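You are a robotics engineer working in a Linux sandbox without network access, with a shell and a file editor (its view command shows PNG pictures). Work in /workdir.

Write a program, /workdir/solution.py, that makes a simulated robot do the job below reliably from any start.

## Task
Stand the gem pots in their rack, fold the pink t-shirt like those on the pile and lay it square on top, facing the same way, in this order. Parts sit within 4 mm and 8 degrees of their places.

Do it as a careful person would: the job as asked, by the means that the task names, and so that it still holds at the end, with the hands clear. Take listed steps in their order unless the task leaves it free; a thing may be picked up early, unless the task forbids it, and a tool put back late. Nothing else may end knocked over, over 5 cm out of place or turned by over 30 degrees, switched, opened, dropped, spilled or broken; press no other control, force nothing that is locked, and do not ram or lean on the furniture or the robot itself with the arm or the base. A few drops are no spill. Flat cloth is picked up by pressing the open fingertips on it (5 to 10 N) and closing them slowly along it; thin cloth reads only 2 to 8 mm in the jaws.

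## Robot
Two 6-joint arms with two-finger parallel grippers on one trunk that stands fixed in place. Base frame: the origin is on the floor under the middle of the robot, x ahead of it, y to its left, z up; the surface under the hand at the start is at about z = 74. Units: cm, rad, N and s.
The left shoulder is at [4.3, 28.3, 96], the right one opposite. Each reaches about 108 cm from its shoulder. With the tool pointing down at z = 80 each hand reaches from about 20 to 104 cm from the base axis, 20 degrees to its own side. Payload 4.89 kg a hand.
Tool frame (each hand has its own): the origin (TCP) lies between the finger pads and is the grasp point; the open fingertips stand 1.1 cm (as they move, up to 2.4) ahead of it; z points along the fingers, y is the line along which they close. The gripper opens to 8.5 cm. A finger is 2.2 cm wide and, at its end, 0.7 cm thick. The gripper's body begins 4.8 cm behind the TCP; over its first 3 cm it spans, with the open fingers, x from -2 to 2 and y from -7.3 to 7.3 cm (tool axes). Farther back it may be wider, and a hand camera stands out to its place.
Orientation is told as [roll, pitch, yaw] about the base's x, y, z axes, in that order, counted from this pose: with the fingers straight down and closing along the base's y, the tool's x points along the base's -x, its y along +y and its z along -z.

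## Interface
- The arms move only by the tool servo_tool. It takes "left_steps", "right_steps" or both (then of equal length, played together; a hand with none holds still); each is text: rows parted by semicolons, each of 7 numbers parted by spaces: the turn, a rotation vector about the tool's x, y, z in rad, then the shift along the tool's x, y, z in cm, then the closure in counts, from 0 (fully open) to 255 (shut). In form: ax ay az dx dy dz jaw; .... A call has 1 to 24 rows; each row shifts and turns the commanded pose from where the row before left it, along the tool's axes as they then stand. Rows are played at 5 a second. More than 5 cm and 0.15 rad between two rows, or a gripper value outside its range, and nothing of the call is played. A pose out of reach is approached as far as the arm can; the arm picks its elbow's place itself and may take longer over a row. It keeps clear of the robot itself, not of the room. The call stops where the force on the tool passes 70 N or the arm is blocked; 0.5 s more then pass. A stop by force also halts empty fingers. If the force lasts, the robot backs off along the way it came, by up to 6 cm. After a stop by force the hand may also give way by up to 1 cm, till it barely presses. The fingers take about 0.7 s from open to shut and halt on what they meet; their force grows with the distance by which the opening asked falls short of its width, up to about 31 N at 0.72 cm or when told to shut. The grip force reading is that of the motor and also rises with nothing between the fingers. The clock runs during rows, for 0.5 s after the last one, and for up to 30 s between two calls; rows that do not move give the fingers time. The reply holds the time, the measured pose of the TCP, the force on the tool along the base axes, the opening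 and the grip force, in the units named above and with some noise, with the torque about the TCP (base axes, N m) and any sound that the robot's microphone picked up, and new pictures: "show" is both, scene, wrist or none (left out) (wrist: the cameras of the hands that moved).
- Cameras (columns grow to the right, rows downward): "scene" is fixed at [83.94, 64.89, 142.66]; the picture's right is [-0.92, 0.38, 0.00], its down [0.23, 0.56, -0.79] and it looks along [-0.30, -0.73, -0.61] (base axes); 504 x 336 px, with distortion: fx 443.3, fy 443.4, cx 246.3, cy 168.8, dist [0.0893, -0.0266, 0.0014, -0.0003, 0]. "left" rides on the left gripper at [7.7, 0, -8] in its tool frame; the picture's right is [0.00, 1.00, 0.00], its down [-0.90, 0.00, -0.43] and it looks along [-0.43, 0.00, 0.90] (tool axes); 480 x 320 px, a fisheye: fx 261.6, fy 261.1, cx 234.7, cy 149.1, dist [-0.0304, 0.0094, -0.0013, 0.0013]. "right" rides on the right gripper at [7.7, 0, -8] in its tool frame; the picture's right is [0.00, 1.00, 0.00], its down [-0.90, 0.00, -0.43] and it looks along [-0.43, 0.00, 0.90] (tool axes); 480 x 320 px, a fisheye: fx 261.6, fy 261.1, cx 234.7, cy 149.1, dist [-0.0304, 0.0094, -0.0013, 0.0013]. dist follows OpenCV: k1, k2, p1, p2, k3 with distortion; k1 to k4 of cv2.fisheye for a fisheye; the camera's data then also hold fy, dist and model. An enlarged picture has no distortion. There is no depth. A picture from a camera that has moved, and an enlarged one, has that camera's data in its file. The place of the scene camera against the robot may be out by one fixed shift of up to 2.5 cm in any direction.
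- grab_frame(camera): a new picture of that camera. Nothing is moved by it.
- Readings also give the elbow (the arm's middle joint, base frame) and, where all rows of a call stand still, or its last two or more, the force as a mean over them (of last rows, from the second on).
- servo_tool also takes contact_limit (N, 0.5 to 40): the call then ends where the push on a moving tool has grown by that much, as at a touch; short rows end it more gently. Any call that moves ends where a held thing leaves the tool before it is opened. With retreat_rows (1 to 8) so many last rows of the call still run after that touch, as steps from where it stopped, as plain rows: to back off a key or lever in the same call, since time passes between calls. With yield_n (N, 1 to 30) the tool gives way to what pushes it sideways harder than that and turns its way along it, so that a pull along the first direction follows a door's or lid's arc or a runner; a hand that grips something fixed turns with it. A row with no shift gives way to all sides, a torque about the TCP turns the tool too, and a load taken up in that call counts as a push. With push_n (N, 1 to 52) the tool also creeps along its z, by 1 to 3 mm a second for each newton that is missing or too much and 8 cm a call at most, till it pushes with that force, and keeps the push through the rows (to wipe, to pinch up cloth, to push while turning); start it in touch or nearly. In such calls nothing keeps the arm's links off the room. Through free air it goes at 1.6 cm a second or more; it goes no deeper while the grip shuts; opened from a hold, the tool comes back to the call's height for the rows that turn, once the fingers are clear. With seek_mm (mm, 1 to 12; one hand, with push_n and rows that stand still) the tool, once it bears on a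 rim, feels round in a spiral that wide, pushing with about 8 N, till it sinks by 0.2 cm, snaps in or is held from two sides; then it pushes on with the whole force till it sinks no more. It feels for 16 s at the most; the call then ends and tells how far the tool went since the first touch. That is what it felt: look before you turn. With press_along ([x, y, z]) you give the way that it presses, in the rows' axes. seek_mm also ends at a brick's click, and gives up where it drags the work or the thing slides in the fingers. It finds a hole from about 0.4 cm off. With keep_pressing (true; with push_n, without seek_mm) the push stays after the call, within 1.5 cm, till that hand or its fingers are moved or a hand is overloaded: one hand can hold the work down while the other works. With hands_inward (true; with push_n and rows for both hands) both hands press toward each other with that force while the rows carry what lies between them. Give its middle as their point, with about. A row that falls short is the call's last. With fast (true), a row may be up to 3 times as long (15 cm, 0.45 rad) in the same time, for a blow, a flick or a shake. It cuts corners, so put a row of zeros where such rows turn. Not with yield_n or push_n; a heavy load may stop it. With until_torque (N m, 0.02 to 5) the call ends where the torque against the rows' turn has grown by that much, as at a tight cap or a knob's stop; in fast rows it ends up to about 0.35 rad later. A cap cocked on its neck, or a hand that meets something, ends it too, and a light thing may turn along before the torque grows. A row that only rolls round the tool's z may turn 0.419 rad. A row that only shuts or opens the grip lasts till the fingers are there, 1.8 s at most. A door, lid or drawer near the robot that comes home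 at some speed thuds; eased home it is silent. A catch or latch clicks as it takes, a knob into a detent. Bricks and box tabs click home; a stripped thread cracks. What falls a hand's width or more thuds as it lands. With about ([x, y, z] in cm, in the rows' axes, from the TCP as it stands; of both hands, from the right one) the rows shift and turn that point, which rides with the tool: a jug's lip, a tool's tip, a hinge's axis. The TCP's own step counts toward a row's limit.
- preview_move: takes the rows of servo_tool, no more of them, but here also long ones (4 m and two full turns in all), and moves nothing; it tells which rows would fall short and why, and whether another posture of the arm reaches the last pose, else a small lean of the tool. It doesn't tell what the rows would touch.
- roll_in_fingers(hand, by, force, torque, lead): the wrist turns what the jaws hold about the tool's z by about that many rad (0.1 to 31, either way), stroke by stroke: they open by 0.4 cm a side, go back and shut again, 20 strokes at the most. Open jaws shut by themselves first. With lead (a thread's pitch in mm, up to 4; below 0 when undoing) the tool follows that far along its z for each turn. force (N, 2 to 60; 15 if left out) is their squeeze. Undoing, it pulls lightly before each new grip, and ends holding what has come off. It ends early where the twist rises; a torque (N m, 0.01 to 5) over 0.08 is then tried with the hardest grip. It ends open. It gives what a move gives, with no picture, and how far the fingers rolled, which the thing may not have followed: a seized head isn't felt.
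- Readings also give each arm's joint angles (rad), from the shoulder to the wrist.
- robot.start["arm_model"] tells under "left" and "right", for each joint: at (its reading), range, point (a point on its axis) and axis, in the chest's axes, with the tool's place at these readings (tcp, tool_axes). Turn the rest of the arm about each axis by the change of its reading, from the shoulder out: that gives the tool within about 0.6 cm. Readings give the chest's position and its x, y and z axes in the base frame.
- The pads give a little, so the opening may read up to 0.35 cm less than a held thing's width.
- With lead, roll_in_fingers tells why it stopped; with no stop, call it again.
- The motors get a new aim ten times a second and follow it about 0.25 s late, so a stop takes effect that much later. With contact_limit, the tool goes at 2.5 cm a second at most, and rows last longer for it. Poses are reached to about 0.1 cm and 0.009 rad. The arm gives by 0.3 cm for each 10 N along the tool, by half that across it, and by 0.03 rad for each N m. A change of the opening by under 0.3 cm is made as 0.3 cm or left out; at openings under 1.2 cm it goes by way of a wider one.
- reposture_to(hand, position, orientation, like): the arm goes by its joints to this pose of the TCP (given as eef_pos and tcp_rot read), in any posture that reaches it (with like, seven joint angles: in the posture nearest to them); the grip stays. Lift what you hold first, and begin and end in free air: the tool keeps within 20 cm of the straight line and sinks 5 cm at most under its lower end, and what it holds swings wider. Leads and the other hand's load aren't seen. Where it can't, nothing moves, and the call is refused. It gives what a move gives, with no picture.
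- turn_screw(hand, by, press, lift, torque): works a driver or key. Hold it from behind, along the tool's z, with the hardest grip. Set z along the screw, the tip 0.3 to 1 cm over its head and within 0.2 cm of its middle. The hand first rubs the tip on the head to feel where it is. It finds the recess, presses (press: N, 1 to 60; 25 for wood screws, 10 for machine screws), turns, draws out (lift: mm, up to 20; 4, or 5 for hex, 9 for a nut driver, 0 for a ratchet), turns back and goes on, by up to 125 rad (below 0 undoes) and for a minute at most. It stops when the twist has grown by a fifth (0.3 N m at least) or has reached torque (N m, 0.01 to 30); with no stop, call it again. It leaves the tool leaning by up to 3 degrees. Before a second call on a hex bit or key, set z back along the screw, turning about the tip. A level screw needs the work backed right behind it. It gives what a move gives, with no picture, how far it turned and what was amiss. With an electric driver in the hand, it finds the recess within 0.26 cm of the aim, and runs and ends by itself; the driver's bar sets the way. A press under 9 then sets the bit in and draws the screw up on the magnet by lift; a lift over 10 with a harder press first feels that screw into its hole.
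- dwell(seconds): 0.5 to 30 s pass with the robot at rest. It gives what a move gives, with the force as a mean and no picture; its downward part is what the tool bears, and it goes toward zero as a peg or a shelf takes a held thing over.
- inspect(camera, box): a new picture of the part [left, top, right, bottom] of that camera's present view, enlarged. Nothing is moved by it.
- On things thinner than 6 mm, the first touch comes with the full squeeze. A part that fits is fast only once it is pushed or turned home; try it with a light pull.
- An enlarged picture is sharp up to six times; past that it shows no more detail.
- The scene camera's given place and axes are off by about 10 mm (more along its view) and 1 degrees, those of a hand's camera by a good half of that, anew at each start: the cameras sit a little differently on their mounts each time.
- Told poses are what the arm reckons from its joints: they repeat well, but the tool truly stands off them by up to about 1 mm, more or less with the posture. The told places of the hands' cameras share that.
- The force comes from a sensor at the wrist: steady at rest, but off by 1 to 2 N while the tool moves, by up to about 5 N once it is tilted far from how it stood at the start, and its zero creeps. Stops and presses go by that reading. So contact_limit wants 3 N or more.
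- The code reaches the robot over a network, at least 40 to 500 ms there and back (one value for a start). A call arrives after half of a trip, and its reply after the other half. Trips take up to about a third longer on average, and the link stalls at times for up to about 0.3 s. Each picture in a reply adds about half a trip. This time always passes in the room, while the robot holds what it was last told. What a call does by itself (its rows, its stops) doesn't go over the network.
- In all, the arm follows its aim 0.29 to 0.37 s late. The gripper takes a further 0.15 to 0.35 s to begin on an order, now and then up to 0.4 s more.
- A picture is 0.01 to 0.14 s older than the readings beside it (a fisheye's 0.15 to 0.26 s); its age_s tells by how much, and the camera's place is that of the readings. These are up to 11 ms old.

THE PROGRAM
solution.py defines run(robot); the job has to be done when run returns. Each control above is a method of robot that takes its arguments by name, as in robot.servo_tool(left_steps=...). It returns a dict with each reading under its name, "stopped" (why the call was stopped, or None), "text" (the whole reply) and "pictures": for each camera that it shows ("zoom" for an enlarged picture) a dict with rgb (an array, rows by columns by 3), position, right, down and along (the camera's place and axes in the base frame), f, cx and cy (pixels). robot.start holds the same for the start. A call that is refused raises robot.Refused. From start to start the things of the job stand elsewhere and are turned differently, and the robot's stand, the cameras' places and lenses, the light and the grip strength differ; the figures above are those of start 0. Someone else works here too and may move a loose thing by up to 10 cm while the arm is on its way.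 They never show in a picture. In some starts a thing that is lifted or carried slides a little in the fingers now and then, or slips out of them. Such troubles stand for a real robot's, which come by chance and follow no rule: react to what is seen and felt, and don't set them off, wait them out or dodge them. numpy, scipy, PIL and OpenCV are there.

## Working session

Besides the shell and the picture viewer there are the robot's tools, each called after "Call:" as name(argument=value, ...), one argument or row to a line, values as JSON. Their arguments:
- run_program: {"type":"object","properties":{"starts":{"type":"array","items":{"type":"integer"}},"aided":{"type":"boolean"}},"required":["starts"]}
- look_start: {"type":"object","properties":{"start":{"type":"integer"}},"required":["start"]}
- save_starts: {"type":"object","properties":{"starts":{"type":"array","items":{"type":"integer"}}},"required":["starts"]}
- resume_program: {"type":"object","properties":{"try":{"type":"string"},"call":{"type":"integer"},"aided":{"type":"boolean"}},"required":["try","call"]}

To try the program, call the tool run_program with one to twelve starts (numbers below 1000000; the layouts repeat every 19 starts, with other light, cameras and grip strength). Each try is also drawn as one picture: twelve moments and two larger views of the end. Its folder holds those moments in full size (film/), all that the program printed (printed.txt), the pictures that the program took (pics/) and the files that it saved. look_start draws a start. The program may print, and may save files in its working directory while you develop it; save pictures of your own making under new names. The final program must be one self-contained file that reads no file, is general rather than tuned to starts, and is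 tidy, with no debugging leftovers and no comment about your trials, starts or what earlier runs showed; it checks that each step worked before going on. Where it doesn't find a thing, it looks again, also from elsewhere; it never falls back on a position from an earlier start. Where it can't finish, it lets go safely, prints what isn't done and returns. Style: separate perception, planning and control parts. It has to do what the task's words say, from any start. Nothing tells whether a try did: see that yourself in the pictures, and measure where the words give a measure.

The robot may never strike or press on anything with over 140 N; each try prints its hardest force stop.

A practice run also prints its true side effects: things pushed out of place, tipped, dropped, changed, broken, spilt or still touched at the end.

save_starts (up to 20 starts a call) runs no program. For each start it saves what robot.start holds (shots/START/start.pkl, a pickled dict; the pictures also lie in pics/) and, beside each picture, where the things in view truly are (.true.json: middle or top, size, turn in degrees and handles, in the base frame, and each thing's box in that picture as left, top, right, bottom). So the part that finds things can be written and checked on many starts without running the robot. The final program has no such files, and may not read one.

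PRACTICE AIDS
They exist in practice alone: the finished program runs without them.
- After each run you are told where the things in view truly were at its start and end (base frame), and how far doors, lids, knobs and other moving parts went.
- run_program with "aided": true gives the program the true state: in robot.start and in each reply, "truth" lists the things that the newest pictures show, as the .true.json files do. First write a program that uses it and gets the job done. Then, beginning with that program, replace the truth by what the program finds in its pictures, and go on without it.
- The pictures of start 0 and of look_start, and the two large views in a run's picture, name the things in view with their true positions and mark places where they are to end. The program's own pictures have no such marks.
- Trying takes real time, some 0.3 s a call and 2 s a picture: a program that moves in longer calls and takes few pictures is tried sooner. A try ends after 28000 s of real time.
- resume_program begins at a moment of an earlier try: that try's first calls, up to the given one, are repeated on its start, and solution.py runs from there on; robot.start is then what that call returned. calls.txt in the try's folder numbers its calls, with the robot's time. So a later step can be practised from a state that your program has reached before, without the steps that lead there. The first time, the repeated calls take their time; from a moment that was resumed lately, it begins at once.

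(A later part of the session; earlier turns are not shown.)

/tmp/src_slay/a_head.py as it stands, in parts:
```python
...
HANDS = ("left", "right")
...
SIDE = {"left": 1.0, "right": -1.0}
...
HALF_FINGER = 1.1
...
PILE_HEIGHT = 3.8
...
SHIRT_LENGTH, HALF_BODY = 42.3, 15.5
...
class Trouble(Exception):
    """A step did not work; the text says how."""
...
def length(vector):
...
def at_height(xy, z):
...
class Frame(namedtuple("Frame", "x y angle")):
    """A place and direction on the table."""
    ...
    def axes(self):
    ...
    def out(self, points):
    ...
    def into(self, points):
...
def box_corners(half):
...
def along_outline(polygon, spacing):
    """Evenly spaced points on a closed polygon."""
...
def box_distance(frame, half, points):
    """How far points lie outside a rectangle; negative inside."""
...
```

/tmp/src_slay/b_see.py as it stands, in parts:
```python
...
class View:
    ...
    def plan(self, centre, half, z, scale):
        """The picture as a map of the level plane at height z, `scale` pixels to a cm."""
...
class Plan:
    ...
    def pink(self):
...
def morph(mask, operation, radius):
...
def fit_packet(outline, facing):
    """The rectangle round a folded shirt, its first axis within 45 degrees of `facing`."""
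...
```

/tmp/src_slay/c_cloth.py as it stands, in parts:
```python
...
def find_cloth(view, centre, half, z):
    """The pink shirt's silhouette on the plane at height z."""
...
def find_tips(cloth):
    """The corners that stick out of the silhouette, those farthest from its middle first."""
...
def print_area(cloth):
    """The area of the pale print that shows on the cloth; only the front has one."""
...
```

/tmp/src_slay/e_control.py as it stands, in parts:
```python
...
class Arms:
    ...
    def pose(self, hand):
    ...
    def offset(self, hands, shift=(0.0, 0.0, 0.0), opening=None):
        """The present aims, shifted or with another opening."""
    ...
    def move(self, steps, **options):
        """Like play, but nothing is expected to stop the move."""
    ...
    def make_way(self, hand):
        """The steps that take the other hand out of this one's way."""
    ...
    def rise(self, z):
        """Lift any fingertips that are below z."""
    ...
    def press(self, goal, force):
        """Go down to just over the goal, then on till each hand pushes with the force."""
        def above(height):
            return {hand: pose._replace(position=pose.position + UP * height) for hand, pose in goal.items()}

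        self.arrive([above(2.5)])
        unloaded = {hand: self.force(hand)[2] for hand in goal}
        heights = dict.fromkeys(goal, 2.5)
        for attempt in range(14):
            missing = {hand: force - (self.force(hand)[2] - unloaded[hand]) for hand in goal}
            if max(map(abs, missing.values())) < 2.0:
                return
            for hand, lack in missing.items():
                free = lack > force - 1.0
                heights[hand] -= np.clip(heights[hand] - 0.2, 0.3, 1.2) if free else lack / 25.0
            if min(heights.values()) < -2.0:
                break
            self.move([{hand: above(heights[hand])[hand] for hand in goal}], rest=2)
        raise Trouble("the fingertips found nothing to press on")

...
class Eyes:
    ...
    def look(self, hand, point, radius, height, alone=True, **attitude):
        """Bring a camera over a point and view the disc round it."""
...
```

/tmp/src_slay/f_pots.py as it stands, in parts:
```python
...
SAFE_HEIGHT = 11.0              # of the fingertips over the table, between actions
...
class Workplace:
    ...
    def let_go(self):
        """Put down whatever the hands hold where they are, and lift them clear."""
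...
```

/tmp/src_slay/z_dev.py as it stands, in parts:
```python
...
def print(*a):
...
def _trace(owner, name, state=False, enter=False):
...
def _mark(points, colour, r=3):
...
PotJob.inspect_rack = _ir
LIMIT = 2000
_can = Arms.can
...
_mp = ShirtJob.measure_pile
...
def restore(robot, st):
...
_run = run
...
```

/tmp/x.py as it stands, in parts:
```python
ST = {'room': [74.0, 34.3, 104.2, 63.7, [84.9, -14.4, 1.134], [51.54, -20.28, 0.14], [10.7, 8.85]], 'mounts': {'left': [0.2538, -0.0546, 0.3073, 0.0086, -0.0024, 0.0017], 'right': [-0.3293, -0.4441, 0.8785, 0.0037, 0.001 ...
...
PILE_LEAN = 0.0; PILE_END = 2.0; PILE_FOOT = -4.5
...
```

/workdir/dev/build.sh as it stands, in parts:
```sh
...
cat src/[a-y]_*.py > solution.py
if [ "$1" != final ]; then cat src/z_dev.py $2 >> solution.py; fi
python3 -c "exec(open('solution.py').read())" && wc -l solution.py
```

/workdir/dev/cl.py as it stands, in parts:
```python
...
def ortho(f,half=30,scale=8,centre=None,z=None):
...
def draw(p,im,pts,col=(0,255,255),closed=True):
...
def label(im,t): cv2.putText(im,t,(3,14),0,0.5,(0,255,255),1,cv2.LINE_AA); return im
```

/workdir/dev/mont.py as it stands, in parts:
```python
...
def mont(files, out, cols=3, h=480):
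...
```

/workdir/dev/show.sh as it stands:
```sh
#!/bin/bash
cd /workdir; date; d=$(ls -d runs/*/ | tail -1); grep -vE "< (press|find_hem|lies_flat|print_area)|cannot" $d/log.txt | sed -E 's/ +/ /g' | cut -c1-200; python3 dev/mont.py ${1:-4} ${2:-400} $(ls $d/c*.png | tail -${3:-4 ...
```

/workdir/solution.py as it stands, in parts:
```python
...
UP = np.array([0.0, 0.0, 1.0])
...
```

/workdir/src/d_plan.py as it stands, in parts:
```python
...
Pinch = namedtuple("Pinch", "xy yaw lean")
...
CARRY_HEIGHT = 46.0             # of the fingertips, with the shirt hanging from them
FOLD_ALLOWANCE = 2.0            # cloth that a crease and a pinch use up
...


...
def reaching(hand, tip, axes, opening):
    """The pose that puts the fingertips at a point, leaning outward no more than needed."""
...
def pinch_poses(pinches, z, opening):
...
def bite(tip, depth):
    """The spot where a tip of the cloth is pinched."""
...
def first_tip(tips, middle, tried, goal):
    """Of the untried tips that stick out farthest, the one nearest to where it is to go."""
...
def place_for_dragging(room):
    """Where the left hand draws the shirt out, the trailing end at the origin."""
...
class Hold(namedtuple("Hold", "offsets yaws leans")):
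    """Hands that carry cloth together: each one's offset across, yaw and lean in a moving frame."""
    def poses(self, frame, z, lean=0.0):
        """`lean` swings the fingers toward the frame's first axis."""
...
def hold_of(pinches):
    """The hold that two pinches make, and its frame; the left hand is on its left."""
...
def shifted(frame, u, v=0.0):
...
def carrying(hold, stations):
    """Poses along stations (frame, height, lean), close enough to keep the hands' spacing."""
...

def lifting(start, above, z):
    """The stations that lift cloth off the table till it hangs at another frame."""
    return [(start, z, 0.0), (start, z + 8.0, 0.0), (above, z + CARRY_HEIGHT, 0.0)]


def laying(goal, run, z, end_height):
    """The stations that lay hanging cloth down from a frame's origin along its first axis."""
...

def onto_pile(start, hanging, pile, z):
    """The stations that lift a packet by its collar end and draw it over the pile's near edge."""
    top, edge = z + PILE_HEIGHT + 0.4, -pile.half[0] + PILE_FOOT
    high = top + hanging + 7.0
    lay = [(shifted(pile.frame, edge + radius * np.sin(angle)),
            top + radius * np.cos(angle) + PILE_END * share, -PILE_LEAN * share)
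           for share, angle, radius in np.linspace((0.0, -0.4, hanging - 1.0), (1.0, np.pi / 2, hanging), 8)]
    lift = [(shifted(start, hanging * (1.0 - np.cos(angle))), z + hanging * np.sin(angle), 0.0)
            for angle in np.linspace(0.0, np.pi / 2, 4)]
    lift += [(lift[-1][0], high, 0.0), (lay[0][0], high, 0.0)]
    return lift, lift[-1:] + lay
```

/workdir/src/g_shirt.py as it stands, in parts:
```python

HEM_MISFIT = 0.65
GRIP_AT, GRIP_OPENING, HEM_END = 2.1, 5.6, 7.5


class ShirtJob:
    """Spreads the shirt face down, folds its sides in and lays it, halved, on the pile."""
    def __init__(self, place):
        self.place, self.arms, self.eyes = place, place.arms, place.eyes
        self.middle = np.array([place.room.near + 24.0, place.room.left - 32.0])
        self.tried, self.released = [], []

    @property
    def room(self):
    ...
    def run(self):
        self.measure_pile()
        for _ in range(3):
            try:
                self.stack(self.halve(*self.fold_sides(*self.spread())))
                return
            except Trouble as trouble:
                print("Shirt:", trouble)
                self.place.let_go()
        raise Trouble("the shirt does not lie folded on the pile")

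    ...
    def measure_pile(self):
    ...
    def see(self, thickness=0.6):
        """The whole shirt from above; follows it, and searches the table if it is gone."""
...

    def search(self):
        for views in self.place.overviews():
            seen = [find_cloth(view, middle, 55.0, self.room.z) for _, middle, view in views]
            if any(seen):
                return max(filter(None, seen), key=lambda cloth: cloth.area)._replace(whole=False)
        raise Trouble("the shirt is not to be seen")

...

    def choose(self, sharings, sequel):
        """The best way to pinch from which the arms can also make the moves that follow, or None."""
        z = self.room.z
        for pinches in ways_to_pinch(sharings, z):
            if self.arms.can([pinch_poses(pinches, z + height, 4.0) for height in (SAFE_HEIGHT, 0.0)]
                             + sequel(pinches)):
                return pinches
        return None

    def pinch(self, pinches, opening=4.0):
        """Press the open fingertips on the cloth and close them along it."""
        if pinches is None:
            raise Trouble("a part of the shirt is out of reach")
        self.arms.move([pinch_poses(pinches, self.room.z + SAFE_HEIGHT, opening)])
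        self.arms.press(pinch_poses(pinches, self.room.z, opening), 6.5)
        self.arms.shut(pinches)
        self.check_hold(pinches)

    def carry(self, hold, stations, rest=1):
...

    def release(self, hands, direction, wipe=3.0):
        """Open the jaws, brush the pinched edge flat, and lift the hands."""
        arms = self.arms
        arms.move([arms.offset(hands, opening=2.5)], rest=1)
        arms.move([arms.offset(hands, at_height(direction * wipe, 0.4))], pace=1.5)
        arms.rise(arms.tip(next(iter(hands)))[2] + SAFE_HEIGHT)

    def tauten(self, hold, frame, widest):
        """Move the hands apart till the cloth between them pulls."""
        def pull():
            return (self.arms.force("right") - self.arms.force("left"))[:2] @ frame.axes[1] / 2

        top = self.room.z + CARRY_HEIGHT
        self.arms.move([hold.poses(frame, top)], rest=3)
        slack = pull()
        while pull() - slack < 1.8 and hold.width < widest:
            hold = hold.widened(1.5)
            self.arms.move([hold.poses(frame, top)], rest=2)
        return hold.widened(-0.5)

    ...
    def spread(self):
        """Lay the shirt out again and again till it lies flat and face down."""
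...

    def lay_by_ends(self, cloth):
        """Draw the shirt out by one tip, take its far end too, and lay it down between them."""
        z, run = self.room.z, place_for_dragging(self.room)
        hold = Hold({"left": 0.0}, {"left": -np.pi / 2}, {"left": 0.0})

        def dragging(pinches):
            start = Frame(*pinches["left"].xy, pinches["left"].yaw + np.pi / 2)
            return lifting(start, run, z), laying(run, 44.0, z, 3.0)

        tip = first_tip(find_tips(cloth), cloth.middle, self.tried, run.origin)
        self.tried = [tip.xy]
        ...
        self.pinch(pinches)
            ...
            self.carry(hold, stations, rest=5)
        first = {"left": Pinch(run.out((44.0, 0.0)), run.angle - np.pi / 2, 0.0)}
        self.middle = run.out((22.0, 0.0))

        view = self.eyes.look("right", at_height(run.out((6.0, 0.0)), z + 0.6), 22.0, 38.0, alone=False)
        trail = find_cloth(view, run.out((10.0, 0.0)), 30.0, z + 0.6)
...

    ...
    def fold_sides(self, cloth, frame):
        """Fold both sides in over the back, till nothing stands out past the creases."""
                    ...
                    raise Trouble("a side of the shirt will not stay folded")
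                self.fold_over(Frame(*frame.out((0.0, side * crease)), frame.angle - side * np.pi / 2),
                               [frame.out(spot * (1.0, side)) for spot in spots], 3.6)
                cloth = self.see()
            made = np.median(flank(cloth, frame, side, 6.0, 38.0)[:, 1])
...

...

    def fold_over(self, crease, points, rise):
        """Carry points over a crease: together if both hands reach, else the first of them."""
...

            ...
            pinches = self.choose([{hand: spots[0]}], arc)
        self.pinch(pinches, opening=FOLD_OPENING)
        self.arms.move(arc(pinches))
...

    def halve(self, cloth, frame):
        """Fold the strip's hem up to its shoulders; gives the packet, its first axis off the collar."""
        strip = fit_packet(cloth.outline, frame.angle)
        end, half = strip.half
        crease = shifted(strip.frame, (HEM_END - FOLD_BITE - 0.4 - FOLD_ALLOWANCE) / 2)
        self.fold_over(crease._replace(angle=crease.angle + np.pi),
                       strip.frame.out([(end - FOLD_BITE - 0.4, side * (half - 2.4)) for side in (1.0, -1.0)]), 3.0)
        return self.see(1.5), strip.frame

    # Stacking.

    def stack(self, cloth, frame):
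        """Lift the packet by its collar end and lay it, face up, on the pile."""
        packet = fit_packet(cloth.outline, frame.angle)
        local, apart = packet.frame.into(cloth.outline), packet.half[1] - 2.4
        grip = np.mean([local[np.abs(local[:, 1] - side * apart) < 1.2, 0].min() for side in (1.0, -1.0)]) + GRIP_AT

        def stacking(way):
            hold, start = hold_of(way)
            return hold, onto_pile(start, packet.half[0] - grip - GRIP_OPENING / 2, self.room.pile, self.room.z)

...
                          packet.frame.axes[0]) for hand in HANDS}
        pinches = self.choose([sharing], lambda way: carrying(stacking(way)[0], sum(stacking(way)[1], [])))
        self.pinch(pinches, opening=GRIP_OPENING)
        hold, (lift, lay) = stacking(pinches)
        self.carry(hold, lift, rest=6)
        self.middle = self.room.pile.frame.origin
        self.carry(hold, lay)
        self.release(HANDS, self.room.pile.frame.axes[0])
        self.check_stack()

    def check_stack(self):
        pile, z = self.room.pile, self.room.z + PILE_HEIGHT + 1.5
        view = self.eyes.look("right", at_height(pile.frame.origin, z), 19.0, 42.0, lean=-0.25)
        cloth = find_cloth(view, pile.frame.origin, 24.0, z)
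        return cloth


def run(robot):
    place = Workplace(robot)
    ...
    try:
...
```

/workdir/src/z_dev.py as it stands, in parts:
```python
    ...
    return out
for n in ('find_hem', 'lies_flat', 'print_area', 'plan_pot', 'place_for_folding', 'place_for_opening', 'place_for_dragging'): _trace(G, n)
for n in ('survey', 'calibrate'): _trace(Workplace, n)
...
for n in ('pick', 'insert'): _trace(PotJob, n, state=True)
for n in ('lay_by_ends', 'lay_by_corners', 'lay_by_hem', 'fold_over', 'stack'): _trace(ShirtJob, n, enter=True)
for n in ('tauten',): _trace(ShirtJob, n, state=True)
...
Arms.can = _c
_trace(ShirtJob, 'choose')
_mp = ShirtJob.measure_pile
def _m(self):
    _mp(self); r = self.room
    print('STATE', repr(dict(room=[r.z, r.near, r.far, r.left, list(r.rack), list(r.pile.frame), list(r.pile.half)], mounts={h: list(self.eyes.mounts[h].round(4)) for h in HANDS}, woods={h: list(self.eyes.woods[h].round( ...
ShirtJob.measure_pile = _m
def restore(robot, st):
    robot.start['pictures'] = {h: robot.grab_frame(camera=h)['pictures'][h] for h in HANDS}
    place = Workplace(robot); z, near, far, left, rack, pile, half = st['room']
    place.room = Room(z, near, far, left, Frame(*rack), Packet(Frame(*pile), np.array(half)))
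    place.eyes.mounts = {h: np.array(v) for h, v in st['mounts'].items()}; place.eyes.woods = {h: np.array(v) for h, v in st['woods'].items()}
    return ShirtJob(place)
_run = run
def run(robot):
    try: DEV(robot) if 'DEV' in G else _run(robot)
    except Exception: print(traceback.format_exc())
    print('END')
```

View /workdir/view/m.png

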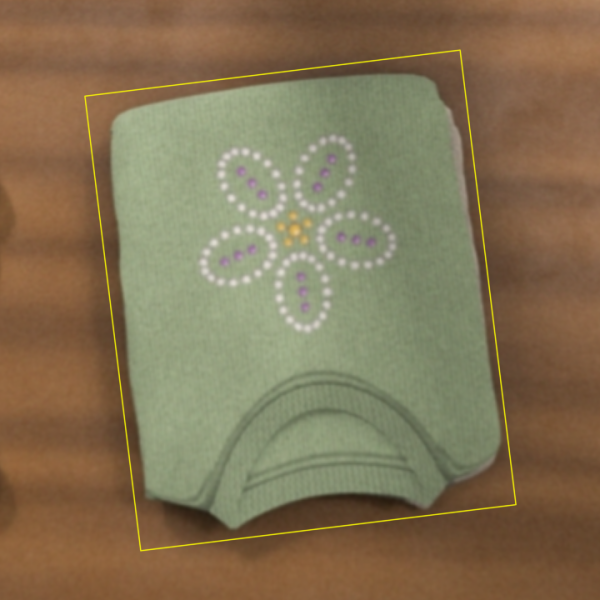

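```bash
cd /workdir; python3 - <<'E'
p='src/g_shirt.py'; s=open(p).read()
s=s.replace('''HEM_MISFIT = 0.65
GRIP_AT, GRIP_OPENING, HEM_END = 2.1, 5.6, 7.5
''','''HEM_MISFIT = 0.65               # of a hem that lies straight
HEM_END = 7.3                   # from the collar to where the halving fold lets go
SHOULDER_BITE = 2.0
''')
s=s.replace('''        self.measure_pile()
        for _ in range(3):
            try:
                self.stack(self.halve(*self.fold_sides(*self.spread())))
                return
''','''        for _ in range(3):
            try:
                self.clear_pile()
                self.stack(*self.halve(*self.fold_sides(*self.spread())))
                self.square_up()
                return
''')
s=s.replace('''        self.tried, self.released = [], []

''','''        self.tried, self.released, self.on_pile = [], [], False

''')
s=s.replace('''    def search(self):''','''    def see_on_pile(self):
        origin, z = self.room.pile.frame.origin, self.room.z + PILE_HEIGHT + 1.5
        for radius, height in ((19.0, 42.0), (30.0, 52.0)):
            cloth = find_cloth(self.eyes.look("right", at_height(origin, z), radius, height, lean=-0.25),
                               origin, radius + 5.0, z)
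            if cloth is not None and cloth.whole:
                break
        return cloth

    def search(self):''')
s=s.replace('''    def choose(self, sharings, sequel):
        """The best way to pinch from which the arms can also make the moves that follow, or None."""
        z = self.room.z
''','''    def choose(self, sharings, sequel, level=0.0):
        """The best way to pinch from which the arms can also make the moves that follow, or None."""
        z = self.room.z + level
''')
s=s.replace('''    def pinch(self, pinches, opening=4.0):''','''    def pinch(self, pinches, opening=4.0, level=0.0):''')
s=s.replace('''        self.arms.move([pinch_poses(pinches, self.room.z + SAFE_HEIGHT, opening)])
        self.arms.press(pinch_poses(pinches, self.room.z, opening), 6.5)
''','''        self.arms.move([pinch_poses(pinches, self.room.z + level + SAFE_HEIGHT, opening)])
        self.arms.press(pinch_poses(pinches, self.room.z + level, opening), 6.5)
''')
i=s.index("    def release(self"); j=s.index("    def tauten(")
s=s[:i]+'''    def release(self, hands, direction, opening=2.5, wipe=3.0, lift=0.4):
        """Open the jaws, brush the pinched edge flat, and lift the hands."""
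        arms, stroke = self.arms, at_height(direction * wipe, lift)
        arms.move([arms.offset(hands, opening=opening)], rest=1)
        arms.move([{hand: reaching(hand, arms.tip(hand) + stroke, *arms.aims[hand][1:]) for hand in hands}], pace=1.5)
        arms.rise(arms.tip(next(iter(hands)))[2] + SAFE_HEIGHT)

    def attempt(self, action, *arguments):
        """Do an action whose outcome the next look will tell."""
        try:
            action(*arguments)
        except Trouble as trouble:
            print("Shirt:", trouble)
            self.place.let_go()

'''+s[j:]
i=s.index("    def lay_by_ends("); j=s.index("        first = {\"left\": Pinch(")
s=s[:i]+'''    def draw_out(self, spot, level=0.0):
        """Lift the shirt at a spot with the left hand and draw it over the table; gives its run."""
        z, run = self.room.z, place_for_dragging(self.room)
        hold = Hold({"left": 0.0}, {"left": -np.pi / 2}, {"left": 0.0})

        def dragging(pinches):
            start = Frame(*pinches["left"].xy, pinches["left"].yaw + np.pi / 2)
            return lifting(start, run, z, level), laying(run, 44.0, z, 3.0)

        self.arms.move(self.arms.make_way("left"))
        pinches = self.choose([{"left": spot}], lambda way: carrying(hold, sum(dragging(way), [])), level)
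        self.pinch(pinches, level=level)
        self.middle = run.out((22.0, 0.0))
        for stations in dragging(pinches):
            self.carry(hold, stations, rest=5)
        return run

    def lay_by_ends(self, cloth):
        """Draw the shirt out by one tip, take its far end too, and lay it down between them."""
        tip = first_tip(find_tips(cloth), cloth.middle, self.tried, place_for_dragging(self.room).origin)
        self.tried = [tip.xy]
        z, run = self.room.z, self.draw_out(bite(tip, 2.2))
'''+s[j:]
s=s.replace('''        self.middle = run.out((22.0, 0.0))

        view =''','''        view =''')
s=s.replace('''                self.fold_over(Frame(*frame.out((0.0, side * crease)), frame.angle - side * np.pi / 2),
                               [frame.out(spot * (1.0, side)) for spot in spots], 3.6)
''','''                self.attempt(self.fold_over, Frame(*frame.out((0.0, side * crease)), frame.angle - side * np.pi / 2),
                             [frame.out(spot * (1.0, side)) for spot in spots], 3.0, 3.6)
''')
s=s.replace("def fold_over(self, crease, points, rise):","def fold_over(self, crease, points, opening, rise):").replace("self.pinch(pinches, opening=FOLD_OPENING)","self.pinch(pinches, opening)")
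i=s.index("    def halve("); j=s.index("def run(robot)")
s=s[:i]+'''    def halve(self, cloth, frame):
        """Fold the strip's hem up to just short of its shoulders; gives the packet and the shoulders."""
        for _ in range(3):
            strip = fit_packet(cloth.outline, frame.angle)
            if strip.half[0] < SHIRT_LENGTH / 2 - 2.0 or strip.half[1] > self.room.pile.half[1] + 3.0:
                break
            shoulders, hems = (end_points(cloth.outline, strip, end) for end in (-1.0, 1.0))
            crease = shifted(strip.frame, (HEM_END - 1.5 - FOLD_ALLOWANCE) / 2)
            self.attempt(self.fold_over, crease._replace(angle=crease.angle + np.pi),
                         hems - 1.5 * strip.frame.axes[0], 3.6, 3.0)
            cloth = self.see(1.5)
            packet = fit_packet(cloth.outline, strip.frame.angle)
            if np.all(np.abs(packet.half - self.room.pile.half - (0.8, 0.4)) < 1.5):
                return cloth, packet, shoulders
        raise Trouble("the shirt did not fold in half")

    # Stacking.

    def stack(self, cloth, packet, shoulders):
        """Lift the packet by its collar end and lay it, face up, on the pile."""
        self.measure_pile()
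        for depth in SHOULDER_BITE + np.array([0.0, 0.6, 1.2]):
            hold, lift, lay = self.grip_packet(cloth, packet, shoulders, depth)
            self.carry(hold, lift[:3])
            if not any(self.left_behind(hand, point + packet.frame.axes[0]) for hand, point in zip(HANDS, shoulders)):
                break
            self.carry(hold, [lift[2], lift[1], (lift[0][0], self.room.z + 2.0, 0.0)])
            self.release(HANDS, -packet.frame.axes[0], 4.0, 4.0)
            cloth = self.see(1.5)
            packet = fit_packet(cloth.outline, packet.frame.angle)
        else:
            raise Trouble("the fingers do not get hold of the whole packet")
        self.on_pile = True
        self.carry(hold, lift[2:], rest=6)
        self.carry(hold, lay)
        self.release(HANDS, self.room.pile.frame.axes[0], 4.0, 7.0, 0.0)

    def grip_packet(self, cloth, packet, shoulders, depth):
        """Pinch shoulders and hem together, the outer fingers starting on the bare table."""
        def stacking(way):
            hold, start = hold_of(way)
            return (hold, *onto_pile(start, packet.half[0] - grip - opening / 2, self.room.pile, self.room.z))

        grip = packet.frame.into(shoulders)[:, 0].mean() + depth
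        edge = packet.frame.into(end_points(cloth.outline, packet, -1.0))[:, 0].min()
        opening, apart = np.clip(2 * (grip - edge + 0.5), 5.6, 8.0), max(packet.half[1] - 2.4, 6.4)
        sharing = {hand: (packet.frame.out((grip, SIDE[hand] * apart)), packet.frame.axes[0]) for hand in HANDS}
        pinches = self.choose([sharing], lambda way: carrying(stacking(way)[0], sum(stacking(way)[1:], [])))
        self.pinch(pinches, opening)
        return stacking(pinches)

    def left_behind(self, hand, xy):
        """Whether cloth still lies at a point under a lifted hand."""
        z = self.room.z + 0.4
        return self.eyes.view(hand, at_height(xy, z), 8.0).plan(xy, 1.0, z, 10).pink().mean() > 0.5

    def square_up(self):
        """Stroke the packet into line with the pile, which also smooths it, and check it."""
        pile = self.room.pile
        for stroke in range(6):
            cloth = self.see_on_pile()
            if cloth is None:
                raise Trouble("the shirt is not on the pile")
            packet = fit_packet(cloth.outline, pile.frame.angle)
            if stroke == 5 or misplacement(packet, pile) < 1.0 or np.abs(packet.half - pile.half).max() > 2.5:
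                break
            self.arms.move(carrying(STROKING, [(packet.frame, self.room.z + SAFE_HEIGHT + PILE_HEIGHT, 0.0)] * 2))
            self.arms.move(carrying(STROKING, stroking(packet.frame, pile.frame, self.room.z, stroke == 0)), pace=1.0)
            self.arms.rise(self.room.z + SAFE_HEIGHT + PILE_HEIGHT)
        flaw = flaw_of(cloth, packet, pile)
        if flaw:
            raise Trouble("the shirt on the pile " + flaw)

    def clear_pile(self):
        """Take the shirt off the pile again if an earlier attempt has left it there."""
        cloth = self.see_on_pile() if self.on_pile else None
        if cloth is not None:
            points = cloth.plan.grid[morph(cloth.mask, cv2.MORPH_ERODE, 2.0 * cloth.plan.scale)]
            depths = -box_distance(*self.room.pile, points)
            if len(points) and depths.max() > 2.5:
                run = self.draw_out((points[depths.argmax()], self.room.pile.frame.axes[0]), PILE_HEIGHT + 0.4)
                self.release(["left"], run.axes[0], 4.0)
        self.on_pile = False


'''+s[j:]
open(p,'w').write(s)

p='src/d_plan.py'; s=open(p).read()
s=s.replace("FOLD_BITE, FOLD_OPENING, PILE_FOOT, PILE_END, PILE_LEAN = 1.25, 3.0, -0.5, 2.0, 0.9\n","FOLD_BITE = 1.25                # from an edge to the pinch that folds it in\n")
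s=s.replace('''def lifting(start, above, z):
    """The stations that lift cloth off the table till it hangs at another frame."""
    return [(start, z, 0.0), (start, z + 8.0, 0.0), (above, z + CARRY_HEIGHT, 0.0)]
''','''def lifting(start, above, z, level=0.0):
    """The stations that lift cloth off the table, or a level over it, till it hangs at another frame."""
    return [(start, z + level, 0.0), (start, z + 8.0 + 6.0 * level, 0.0), (above, z + CARRY_HEIGHT, 0.0)]
''')
i=s.index("def onto_pile(")
s=s[:i]+'''def onto_pile(start, hanging, pile, z):
    """The stations that lift a packet by its collar end and draw it over the pile's near edge.

    It is left a little short, so that a stroke over its top can draw it home.
    """
    top, edge = z + PILE_HEIGHT + 0.4, -pile.half[0] - 3.5
    high = top + hanging + 7.0
    lay = [(shifted(pile.frame, edge + radius * np.sin(angle)), top + radius * np.cos(angle) + 2.0 * share, 0.0)
           for share, angle, radius in np.linspace((0.0, -0.25, hanging - 1.0), (1.0, np.pi / 2, hanging), 8)]
    lift = [(shifted(start, hanging * (1.0 - np.cos(angle))), z + hanging * np.sin(angle), 0.0)
            for angle in np.linspace(0.0, np.pi / 2, 4)]
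    lift += [(lift[-1][0], high, 0.0), (lay[0][0], high, 0.0)]
    return lift, lift[-1:] + lay


STROKING = Hold({"left": 6.3, "right": -6.3}, {"left": -np.pi / 2, "right": np.pi / 2}, {"left": 0.15, "right": 0.15})


def stroking(start, goal, z, smoothing):
    """The stations that slide a packet on the pile under shut fingertips; they start near its collar to smooth it."""
    ahead, slack = (4.0, 1.5) if smoothing else (0.0, 0.0)
    z = z + PILE_HEIGHT + 1.25
    return [(shifted(start, ahead), z + 5.0, 0.0), (shifted(start, ahead), z, 0.0), (shifted(goal, ahead + slack), z, 0.0)]
'''
open(p,'w').write(s)

p='src/c_cloth.py'; s=open(p).read()
s=s.rstrip('\n')+'''


def end_points(outline, packet, end):
    """The outermost points at one end of a packet, a finger's width in from its left and right."""
    local = packet.frame.into(outline) * (end, 1.0)
    near = local[(local[:, 0] > packet.half[0] - 10.0) & (local[:, 0] < packet.half[0] - 4.0)]
    points = []
    for side in (1.0, -1.0):
        across = np.median(near[side * near[:, 1] > 0, 1]) - side * 2.3
        points.append((end * local[np.abs(local[:, 1] - across) < HALF_FINGER, 0].max(), across))
    return packet.frame.out(points)


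def misplacement(packet, pile):
    """How far a packet's corners would move if it were set square on the pile."""
    corners = box_corners(pile.half)
    return length(packet.frame.out(corners) - pile.frame.out(corners)).max()


def flaw_of(cloth, packet, pile):
    """What is wrong with the folded shirt on the pile, or None."""
    local = pile.frame.into(cloth.outline)
    if np.abs(np.array([local.max(axis=0), -local.min(axis=0)]) - pile.half).max() > 2.5:
        return "does not lie within its edges"
    if np.abs(packet.half - pile.half).max() > 1.25:
        return "is not of the others' size"
    if cloth.area < 0.8 * 4 * np.prod(packet.half):
        return "is not square"
    return None if print_area(cloth) > 2.0 else "is not face up"
'''
open(p,'w').write(s)

p='src/z_dev.py'; s=open(p).read()
s=s.replace("'fold_over', 'stack'): _trace","'fold_over', 'stack', 'draw_out'): _trace")
s=s.replace("for n in ('find_hem',","for n in ('misplacement', 'flaw_of', 'find_hem',")
s=s.replace("_trace(ShirtJob, 'choose')","_trace(ShirtJob, 'choose'); _trace(ShirtJob, 'left_behind'); _trace(G, 'fit_packet') if 0 else 0")
s=s.replace('''_mp = ShirtJob.measure_pile
def _m(self):
    _mp(self); r = self.room
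''','''_mp = ShirtJob.run
def _m(self):
    r = self.room
''')
s=s.replace('''.replace('np.float32', ''))
ShirtJob.measure_pile = _m''','''.replace('np.float32', ''))
    _mp(self)
ShirtJob.run = _m
def truth(job):
    for t in job.arms.robot.grab_frame(camera='right').get('truth', []):
        if 'pink' in t['name']: print('TRUTH', *[t[k] for k in ('centre', 'corners', 'top_z', 'neck')])
_sop = ShirtJob.see_on_pile
def _s(self):
    c = _sop(self); pile = self.room.pile
    _mark(pile.frame.out(along_outline(box_corners(pile.half), 1.0)), (0, 255, 255), 1)
    if c is not None:
        k = fit_packet(c.outline, pile.frame.angle)
        print('ONPILE off', pile.frame.into(k.frame.origin), 'ang %.1f' % np.degrees(k.frame.angle - pile.frame.angle), 'size', 2 * k.half, 'fill %.2f' % (c.area / 4 / np.prod(k.half)))
    return c
ShirtJob.see_on_pile = _s
_gp = ShirtJob.grip_packet
def _g(self, cloth, packet, shoulders, depth):
    print('PACKET', 2 * packet.half, 'fill %.2f' % (cloth.area / 4 / np.prod(packet.half)), 'sh', packet.frame.into(shoulders).ravel(), 'ends', packet.frame.into(end_points(cloth.outline, packet, -1.0)).ravel())
    return _gp(self, cloth, packet, shoulders, depth)
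ShirtJob.grip_packet = _g''')
s=s.replace("if 'DEV' in G else _run(robot)\n","if 'DEV' in G else _run(robot)\n").replace("    print('END')","""    try:
        for t in robot.grab_frame(camera='scene').get('truth', []):
            if 'pink' in t['name'] or 'green' in t['name']: print('TRUTH', *[t.get(k, '') for k in ('centre', 'yaw', 'corners', 'top_z', 'neck')])
    except Exception: pass
    print('END')""")
open(p,'w').write(s)
E
cat > /tmp/stack.py <<'E'
def DEV(robot):
    job = restore(robot, ST); job.middle = np.array([67., 19.])
    job.stack(*job.halve(job.see(), Frame(45.45, 19.17, 0.03))); job.square_up()
E
cat /tmp/st2.py /tmp/stack.py > /tmp/x.py; dev/build.sh dev /tmp/x.py
```

```text
1772 solution.py
```

Call:
resume_program(
  try="runs/020_start2",
  call=155,
  aided=true,
)

```text
start 2: the program ran to its end; ended at 516 s after 72 calls; force stops 0; side effects: none; picture: runs/031_start2/film.png
truly, at the start (base frame, cm): pot rack middle [84.9, -14.4, 74.8], turned 65.0 degrees; gem pot middle [50.1, 0.0, 75.9], turned -82.0 degrees; gem pot middle [64.5, 8.8, 75.9], turned 142.0 degrees; gem pot middle [58.1, 0.8, 75.9], turned -136.0 degrees; pink t-shirt middle [64.8, 27.7, 76.6], its own corners (two of the hem, then the upper outer ends) [[66.4, 26.9, 74.1], [63.7, 33.0, 74.1], [61.8, 36.8, 74.5], [70.6, 19.7, 74.1]], the middle of its top edge [65.9, 39.2, 74.1], 24% lying open; folded green t-shirt middle [51.6, -20.3, 77.1], turned -83.0 degrees; folded white t-shirt middle [52.8, -19.4, 75.0], turned -86.0 degrees; wide petal ring middle [45.8, -41.7, 75.1], turned -80.0 degrees; wide petal ring middle [60.8, -41.7, 75.1], turned -90.0 degrees
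truly, at the end (base frame, cm): pot rack middle [84.9, -14.4, 74.8], turned 65.0 degrees; gem pot middle [82.1, -20.6, 76.5], turned -105.0 degrees; gem pot middle [87.8, -8.3, 76.5], turned 85.0 degrees; gem pot middle [84.9, -14.5, 76.5], turned -160.0 degrees; pink t-shirt middle [49.7, -20.6, 79.3], its own corners (two of the hem, then the upper outer ends) [[60.0, -14.6, 79.5], [59.5, -22.0, 78.6], [50.6, -15.3, 79.5], [50.7, -25.6, 79.0]], the middle of its top edge [59.8, -18.3, 78.7], 27% lying open; folded green t-shirt middle [51.7, -20.3, 77.1], turned -83.0 degrees; folded white t-shirt middle [52.8, -19.4, 75.0], turned -86.0 degrees; wide petal ring middle [60.8, -41.7, 75.1], turned -90.0 degrees; wide petal ring middle [45.8, -41.7, 75.1], turned -80.0 degrees
```

```bash
cd /workdir; dev/show.sh 5 300 5
```

```text
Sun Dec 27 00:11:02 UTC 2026
 336 9 > fold_over ( (70.27 20.27 3.18) [[88.94 28.09] [88.79 14.28]] 3.60 3.00)
 336 10 < choose = {l:([88.94 28.09] -1.53 0.00) r:([88.79 14.28] 1.31 0.55)} 
 355 67 < shut = None [88.92, 28.07, 76.7] F[-1.2, -1.5, 7.2] o0.29 | [88.45, 13.02, 76.94] F[2.0, 1.1, 5.4] o0.24
 372 119 > stack ( Cloth(a=379 whole=True) ((58.78 19.48 0.02) [11.05 9.23]) [[46.23 26.11] [47.25 12.63]])
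 377 124 PACKET [22.1 18.46] fill 0.93 sh [-12.44 6.85 -11.65 -6.64] ends [-10.46 6.71 -9.98 -6.74]
 377 125 < choose = {l:([48.62 26.13] -1.55 0.00) r:([48.86 12.47] 1.59 0.00)} 
 398 228 < shut = None [48.86, 26.1, 77.04] F[1.6, -1.8, 11.2] o0.65 | [48.95, 12.55, 76.91] F[2.1, -0.1, 10.2] o0.55
 400 248 < left_behind ( left [47.23 26.13]) = False 
 400 251 < left_behind ( right [48.25 12.65]) = False 
 426 350 ONPILE off [-2.92 -0.57] ang 1.9 size [21.51 19. ] fill 0.95
 426 350 < misplacement (((48.73 -21.23 0.17) [10.75 9.5 ]) ((51.55 -20.28 0.13) [10.59 8.72])) = 3.34 
 444 395 ONPILE off [-1.7 -0.74] ang 7.2 size [21.76 18.78] fill 0.95
 444 395 < misplacement (((49.96 -21.24 0.26) [10.88 9.39]) ((51.55 -20.28 0.13) [10.59 8.72])) = 3.45 
 462 436 ONPILE off [-0.99 -0.34] ang 4.1 size [21.35 19.05] fill 0.95
 462 436 < misplacement (((50.61 -20.75 0.21) [10.67 9.53]) ((51.55 -20.28 0.13) [10.59 8.72])) = 1.95 
 480 468 ONPILE off [-0.77 -0.26] ang 3.3 size [21.16 19.07] fill 0.96
 480 468 < misplacement (((50.82 -20.63 0.19) [10.58 9.53]) ((51.55 -20.28 0.13) [10.59 8.72])) = 1.54 
 497 502 ONPILE off [-0.69 -0.2 ] ang 3.0 size [21.04 19.1 ] fill 0.96
 497 502 < misplacement (((50.89 -20.57 0.19) [10.52 9.55]) ((51.55 -20.28 0.13) [10.59 8.72])) = 1.36 
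 515 536 ONPILE off [-0.64 -0.2 ] ang 2.9 size [21.13 19.08] fill 0.95
 515 536 < flaw_of (Cloth(a=385 whole=True) ((50.94 -20.56 0.19) [10.57 9.54]) ((51.55 -20.28 0.13) [10.59 8.72])) = None 
 515 537 TRUTH [49.7, -20.6, 79.3] [[39.9, -13.4, 80.3], [42.9, -31.6, 79.3], [63.2, -27.5, 78.7], [59.3, -9.4, 78.7]] 81.8 [59.8, -18.3, 78.7]
 515 537 TRUTH [51.7, -20.3, 77.1] -83.0 
 515 537 END
```

View /workdir/view/m.png

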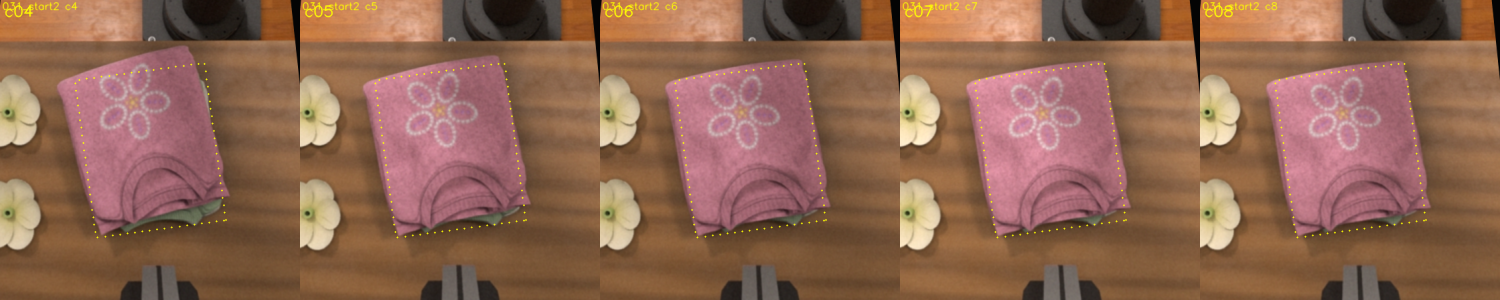

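```bash
cd /workdir; cat > /tmp/t22.py <<'E'
exec(open('/workdir/dev/cl.py').read())
ims=[]
for f in ('031_start2/c01','031_start2/c02','024_start2/c02'):
    p,im=ortho(f'/workdir/runs/{f}.pkl',14,16,(57,19.5),74.6)
    for x in (46,48,50): draw(p,im,np.array([(x,6),(x,33.)]),closed=False)
    ims.append(label(im,f))
mont(ims,'/workdir/view/m.png',3,448)
E
python3 /tmp/t22.py
```

```text
(no output)
```

View /workdir/view/m.png

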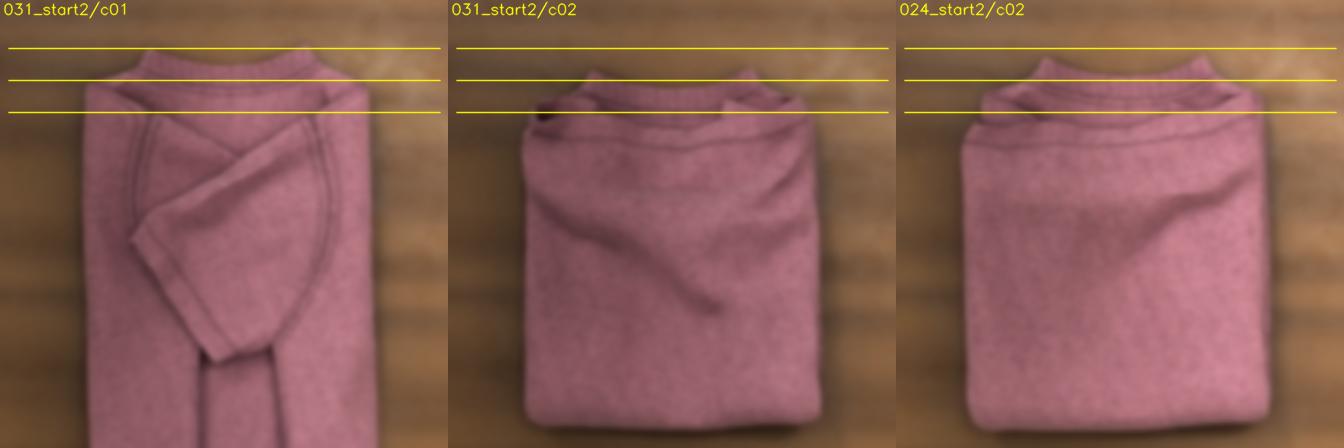

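```bash
cd /workdir; python3 - <<'E'
p='src/g_shirt.py'; s=open(p).read()
s=s.replace("SHOULDER_BITE = 2.0\n","")
s=s.replace('''"""Fold the strip's hem up to just short of its shoulders; gives the packet and the shoulders."""''','''"""Fold the strip's hem up to just short of its shoulders."""''')
s=s.replace('''            shoulders, hems = (end_points(cloth.outline, strip, end) for end in (-1.0, 1.0))
''','')
s=s.replace("hems - 1.5 * strip.frame.axes[0], 3.6, 3.0)","end_points(cloth.outline, strip, 1.0) - 1.5 * strip.frame.axes[0], 3.2, 3.0)")
s=s.replace("return cloth, packet, shoulders","return cloth, packet")
s=s.replace("def stack(self, cloth, packet, shoulders):","def stack(self, cloth, packet):")
s=s.replace('''        for depth in SHOULDER_BITE + np.array([0.0, 0.6, 1.2]):
            hold, lift, lay = self.grip_packet(cloth, packet, shoulders, depth)
''','''        for depth in (1.3, 2.2, 3.0):
            shoulders = end_points(cloth.outline, packet, -1.0)
            hold, lift, lay = self.grip_packet(packet, shoulders, depth)
''')
s=s.replace("point + packet.frame.axes[0]) for hand, point in zip(HANDS, shoulders)):","point + 2.0 * packet.frame.axes[0])\n                       for hand, point in zip(HANDS, shoulders)):")
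s=s.replace("def grip_packet(self, cloth, packet, shoulders, depth):","def grip_packet(self, packet, shoulders, depth):")
s=s.replace('''        grip = packet.frame.into(shoulders)[:, 0].mean() + depth
        edge = packet.frame.into(end_points(cloth.outline, packet, -1.0))[:, 0].min()
        opening, apart = np.clip(2 * (grip - edge + 0.5), 5.6, 8.0), max(packet.half[1] - 2.4, 6.4)
''','''        edges = packet.frame.into(shoulders)[:, 0]
        grip, apart = edges.mean() + depth, max(packet.half[1] - 2.4, 6.4)
        opening = np.clip(2 * (grip - edges.min() + 0.5), 5.6, 8.0)
''')
i=s.index("            self.arms.move(carrying(STROKING, [(packet"); j=s.index("        flaw = flaw_of")
s=s[:i]+'''            self.slide(*stroke_between(packet, pile, smoothing=stroke == 0))
'''+s[j:]
s=s.replace('''    def clear_pile(self):''','''    def slide(self, start, goal):
        """Press shut fingertips lightly on the packet and carry them from one frame to another."""
        arms, top = self.arms, self.room.z + PILE_HEIGHT + 1.0
        first, last = STROKING.poses(start, top), STROKING.poses(goal, top)
        arms.move([STROKING.poses(start, top + SAFE_HEIGHT)])
        arms.press(first, 3.6)
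        sunk = {hand: UP * (first[hand].position - arms.aims[hand].position)[2] for hand in HANDS}
        arms.move([{hand: pose._replace(position=pose.position - sunk[hand]) for hand, pose in last.items()}],
                  pace=0.8, rest=1)
        arms.rise(top + SAFE_HEIGHT)

    def clear_pile(self):''')
open(p,'w').write(s)
p='src/d_plan.py'; s=open(p).read()
i=s.index("def stroking(")
s=s[:i]+'''def stroke_between(packet, pile, smoothing):
    """The frames where a stroke that slides a packet home starts and ends.

    The cloth gives before it slides, so the stroke overshoots; one that starts nearer the
    collar also draws the top layer smooth.
    """
    change = np.subtract(pile.frame, packet.frame) * (1.0 + 1.0 / misplacement(packet, pile))
    ahead = 3.5 if smoothing else 0.0
    return shifted(packet.frame, ahead), shifted(Frame(*np.add(packet.frame, change)), ahead)
'''
open(p,'w').write(s)
p='src/e_control.py'; s=open(p).read()
s=s.replace("if max(map(abs, missing.values())) < 2.0:","if max(map(abs, missing.values())) < 0.3 * force:")
open(p,'w').write(s)
p='src/z_dev.py'; s=open(p).read()
i=s.index("_gp = ShirtJob.grip_packet"); j=s.index("ShirtJob.grip_packet = _g")
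s=s[:i]+'''_gp = ShirtJob.grip_packet
def _g(self, packet, shoulders, depth):
    print('PACKET', 2 * packet.half, 'sh', packet.frame.into(shoulders).ravel())
    return _gp(self, packet, shoulders, depth)
'''+s[j:]
s=s.replace("LIMIT = 2000","LIMIT = 4500")
open(p,'w').write(s)
E
dev/build.sh dev; python3 -m pyflakes solution.py 2>/dev/null | head
```

```text
1781 solution.py
```

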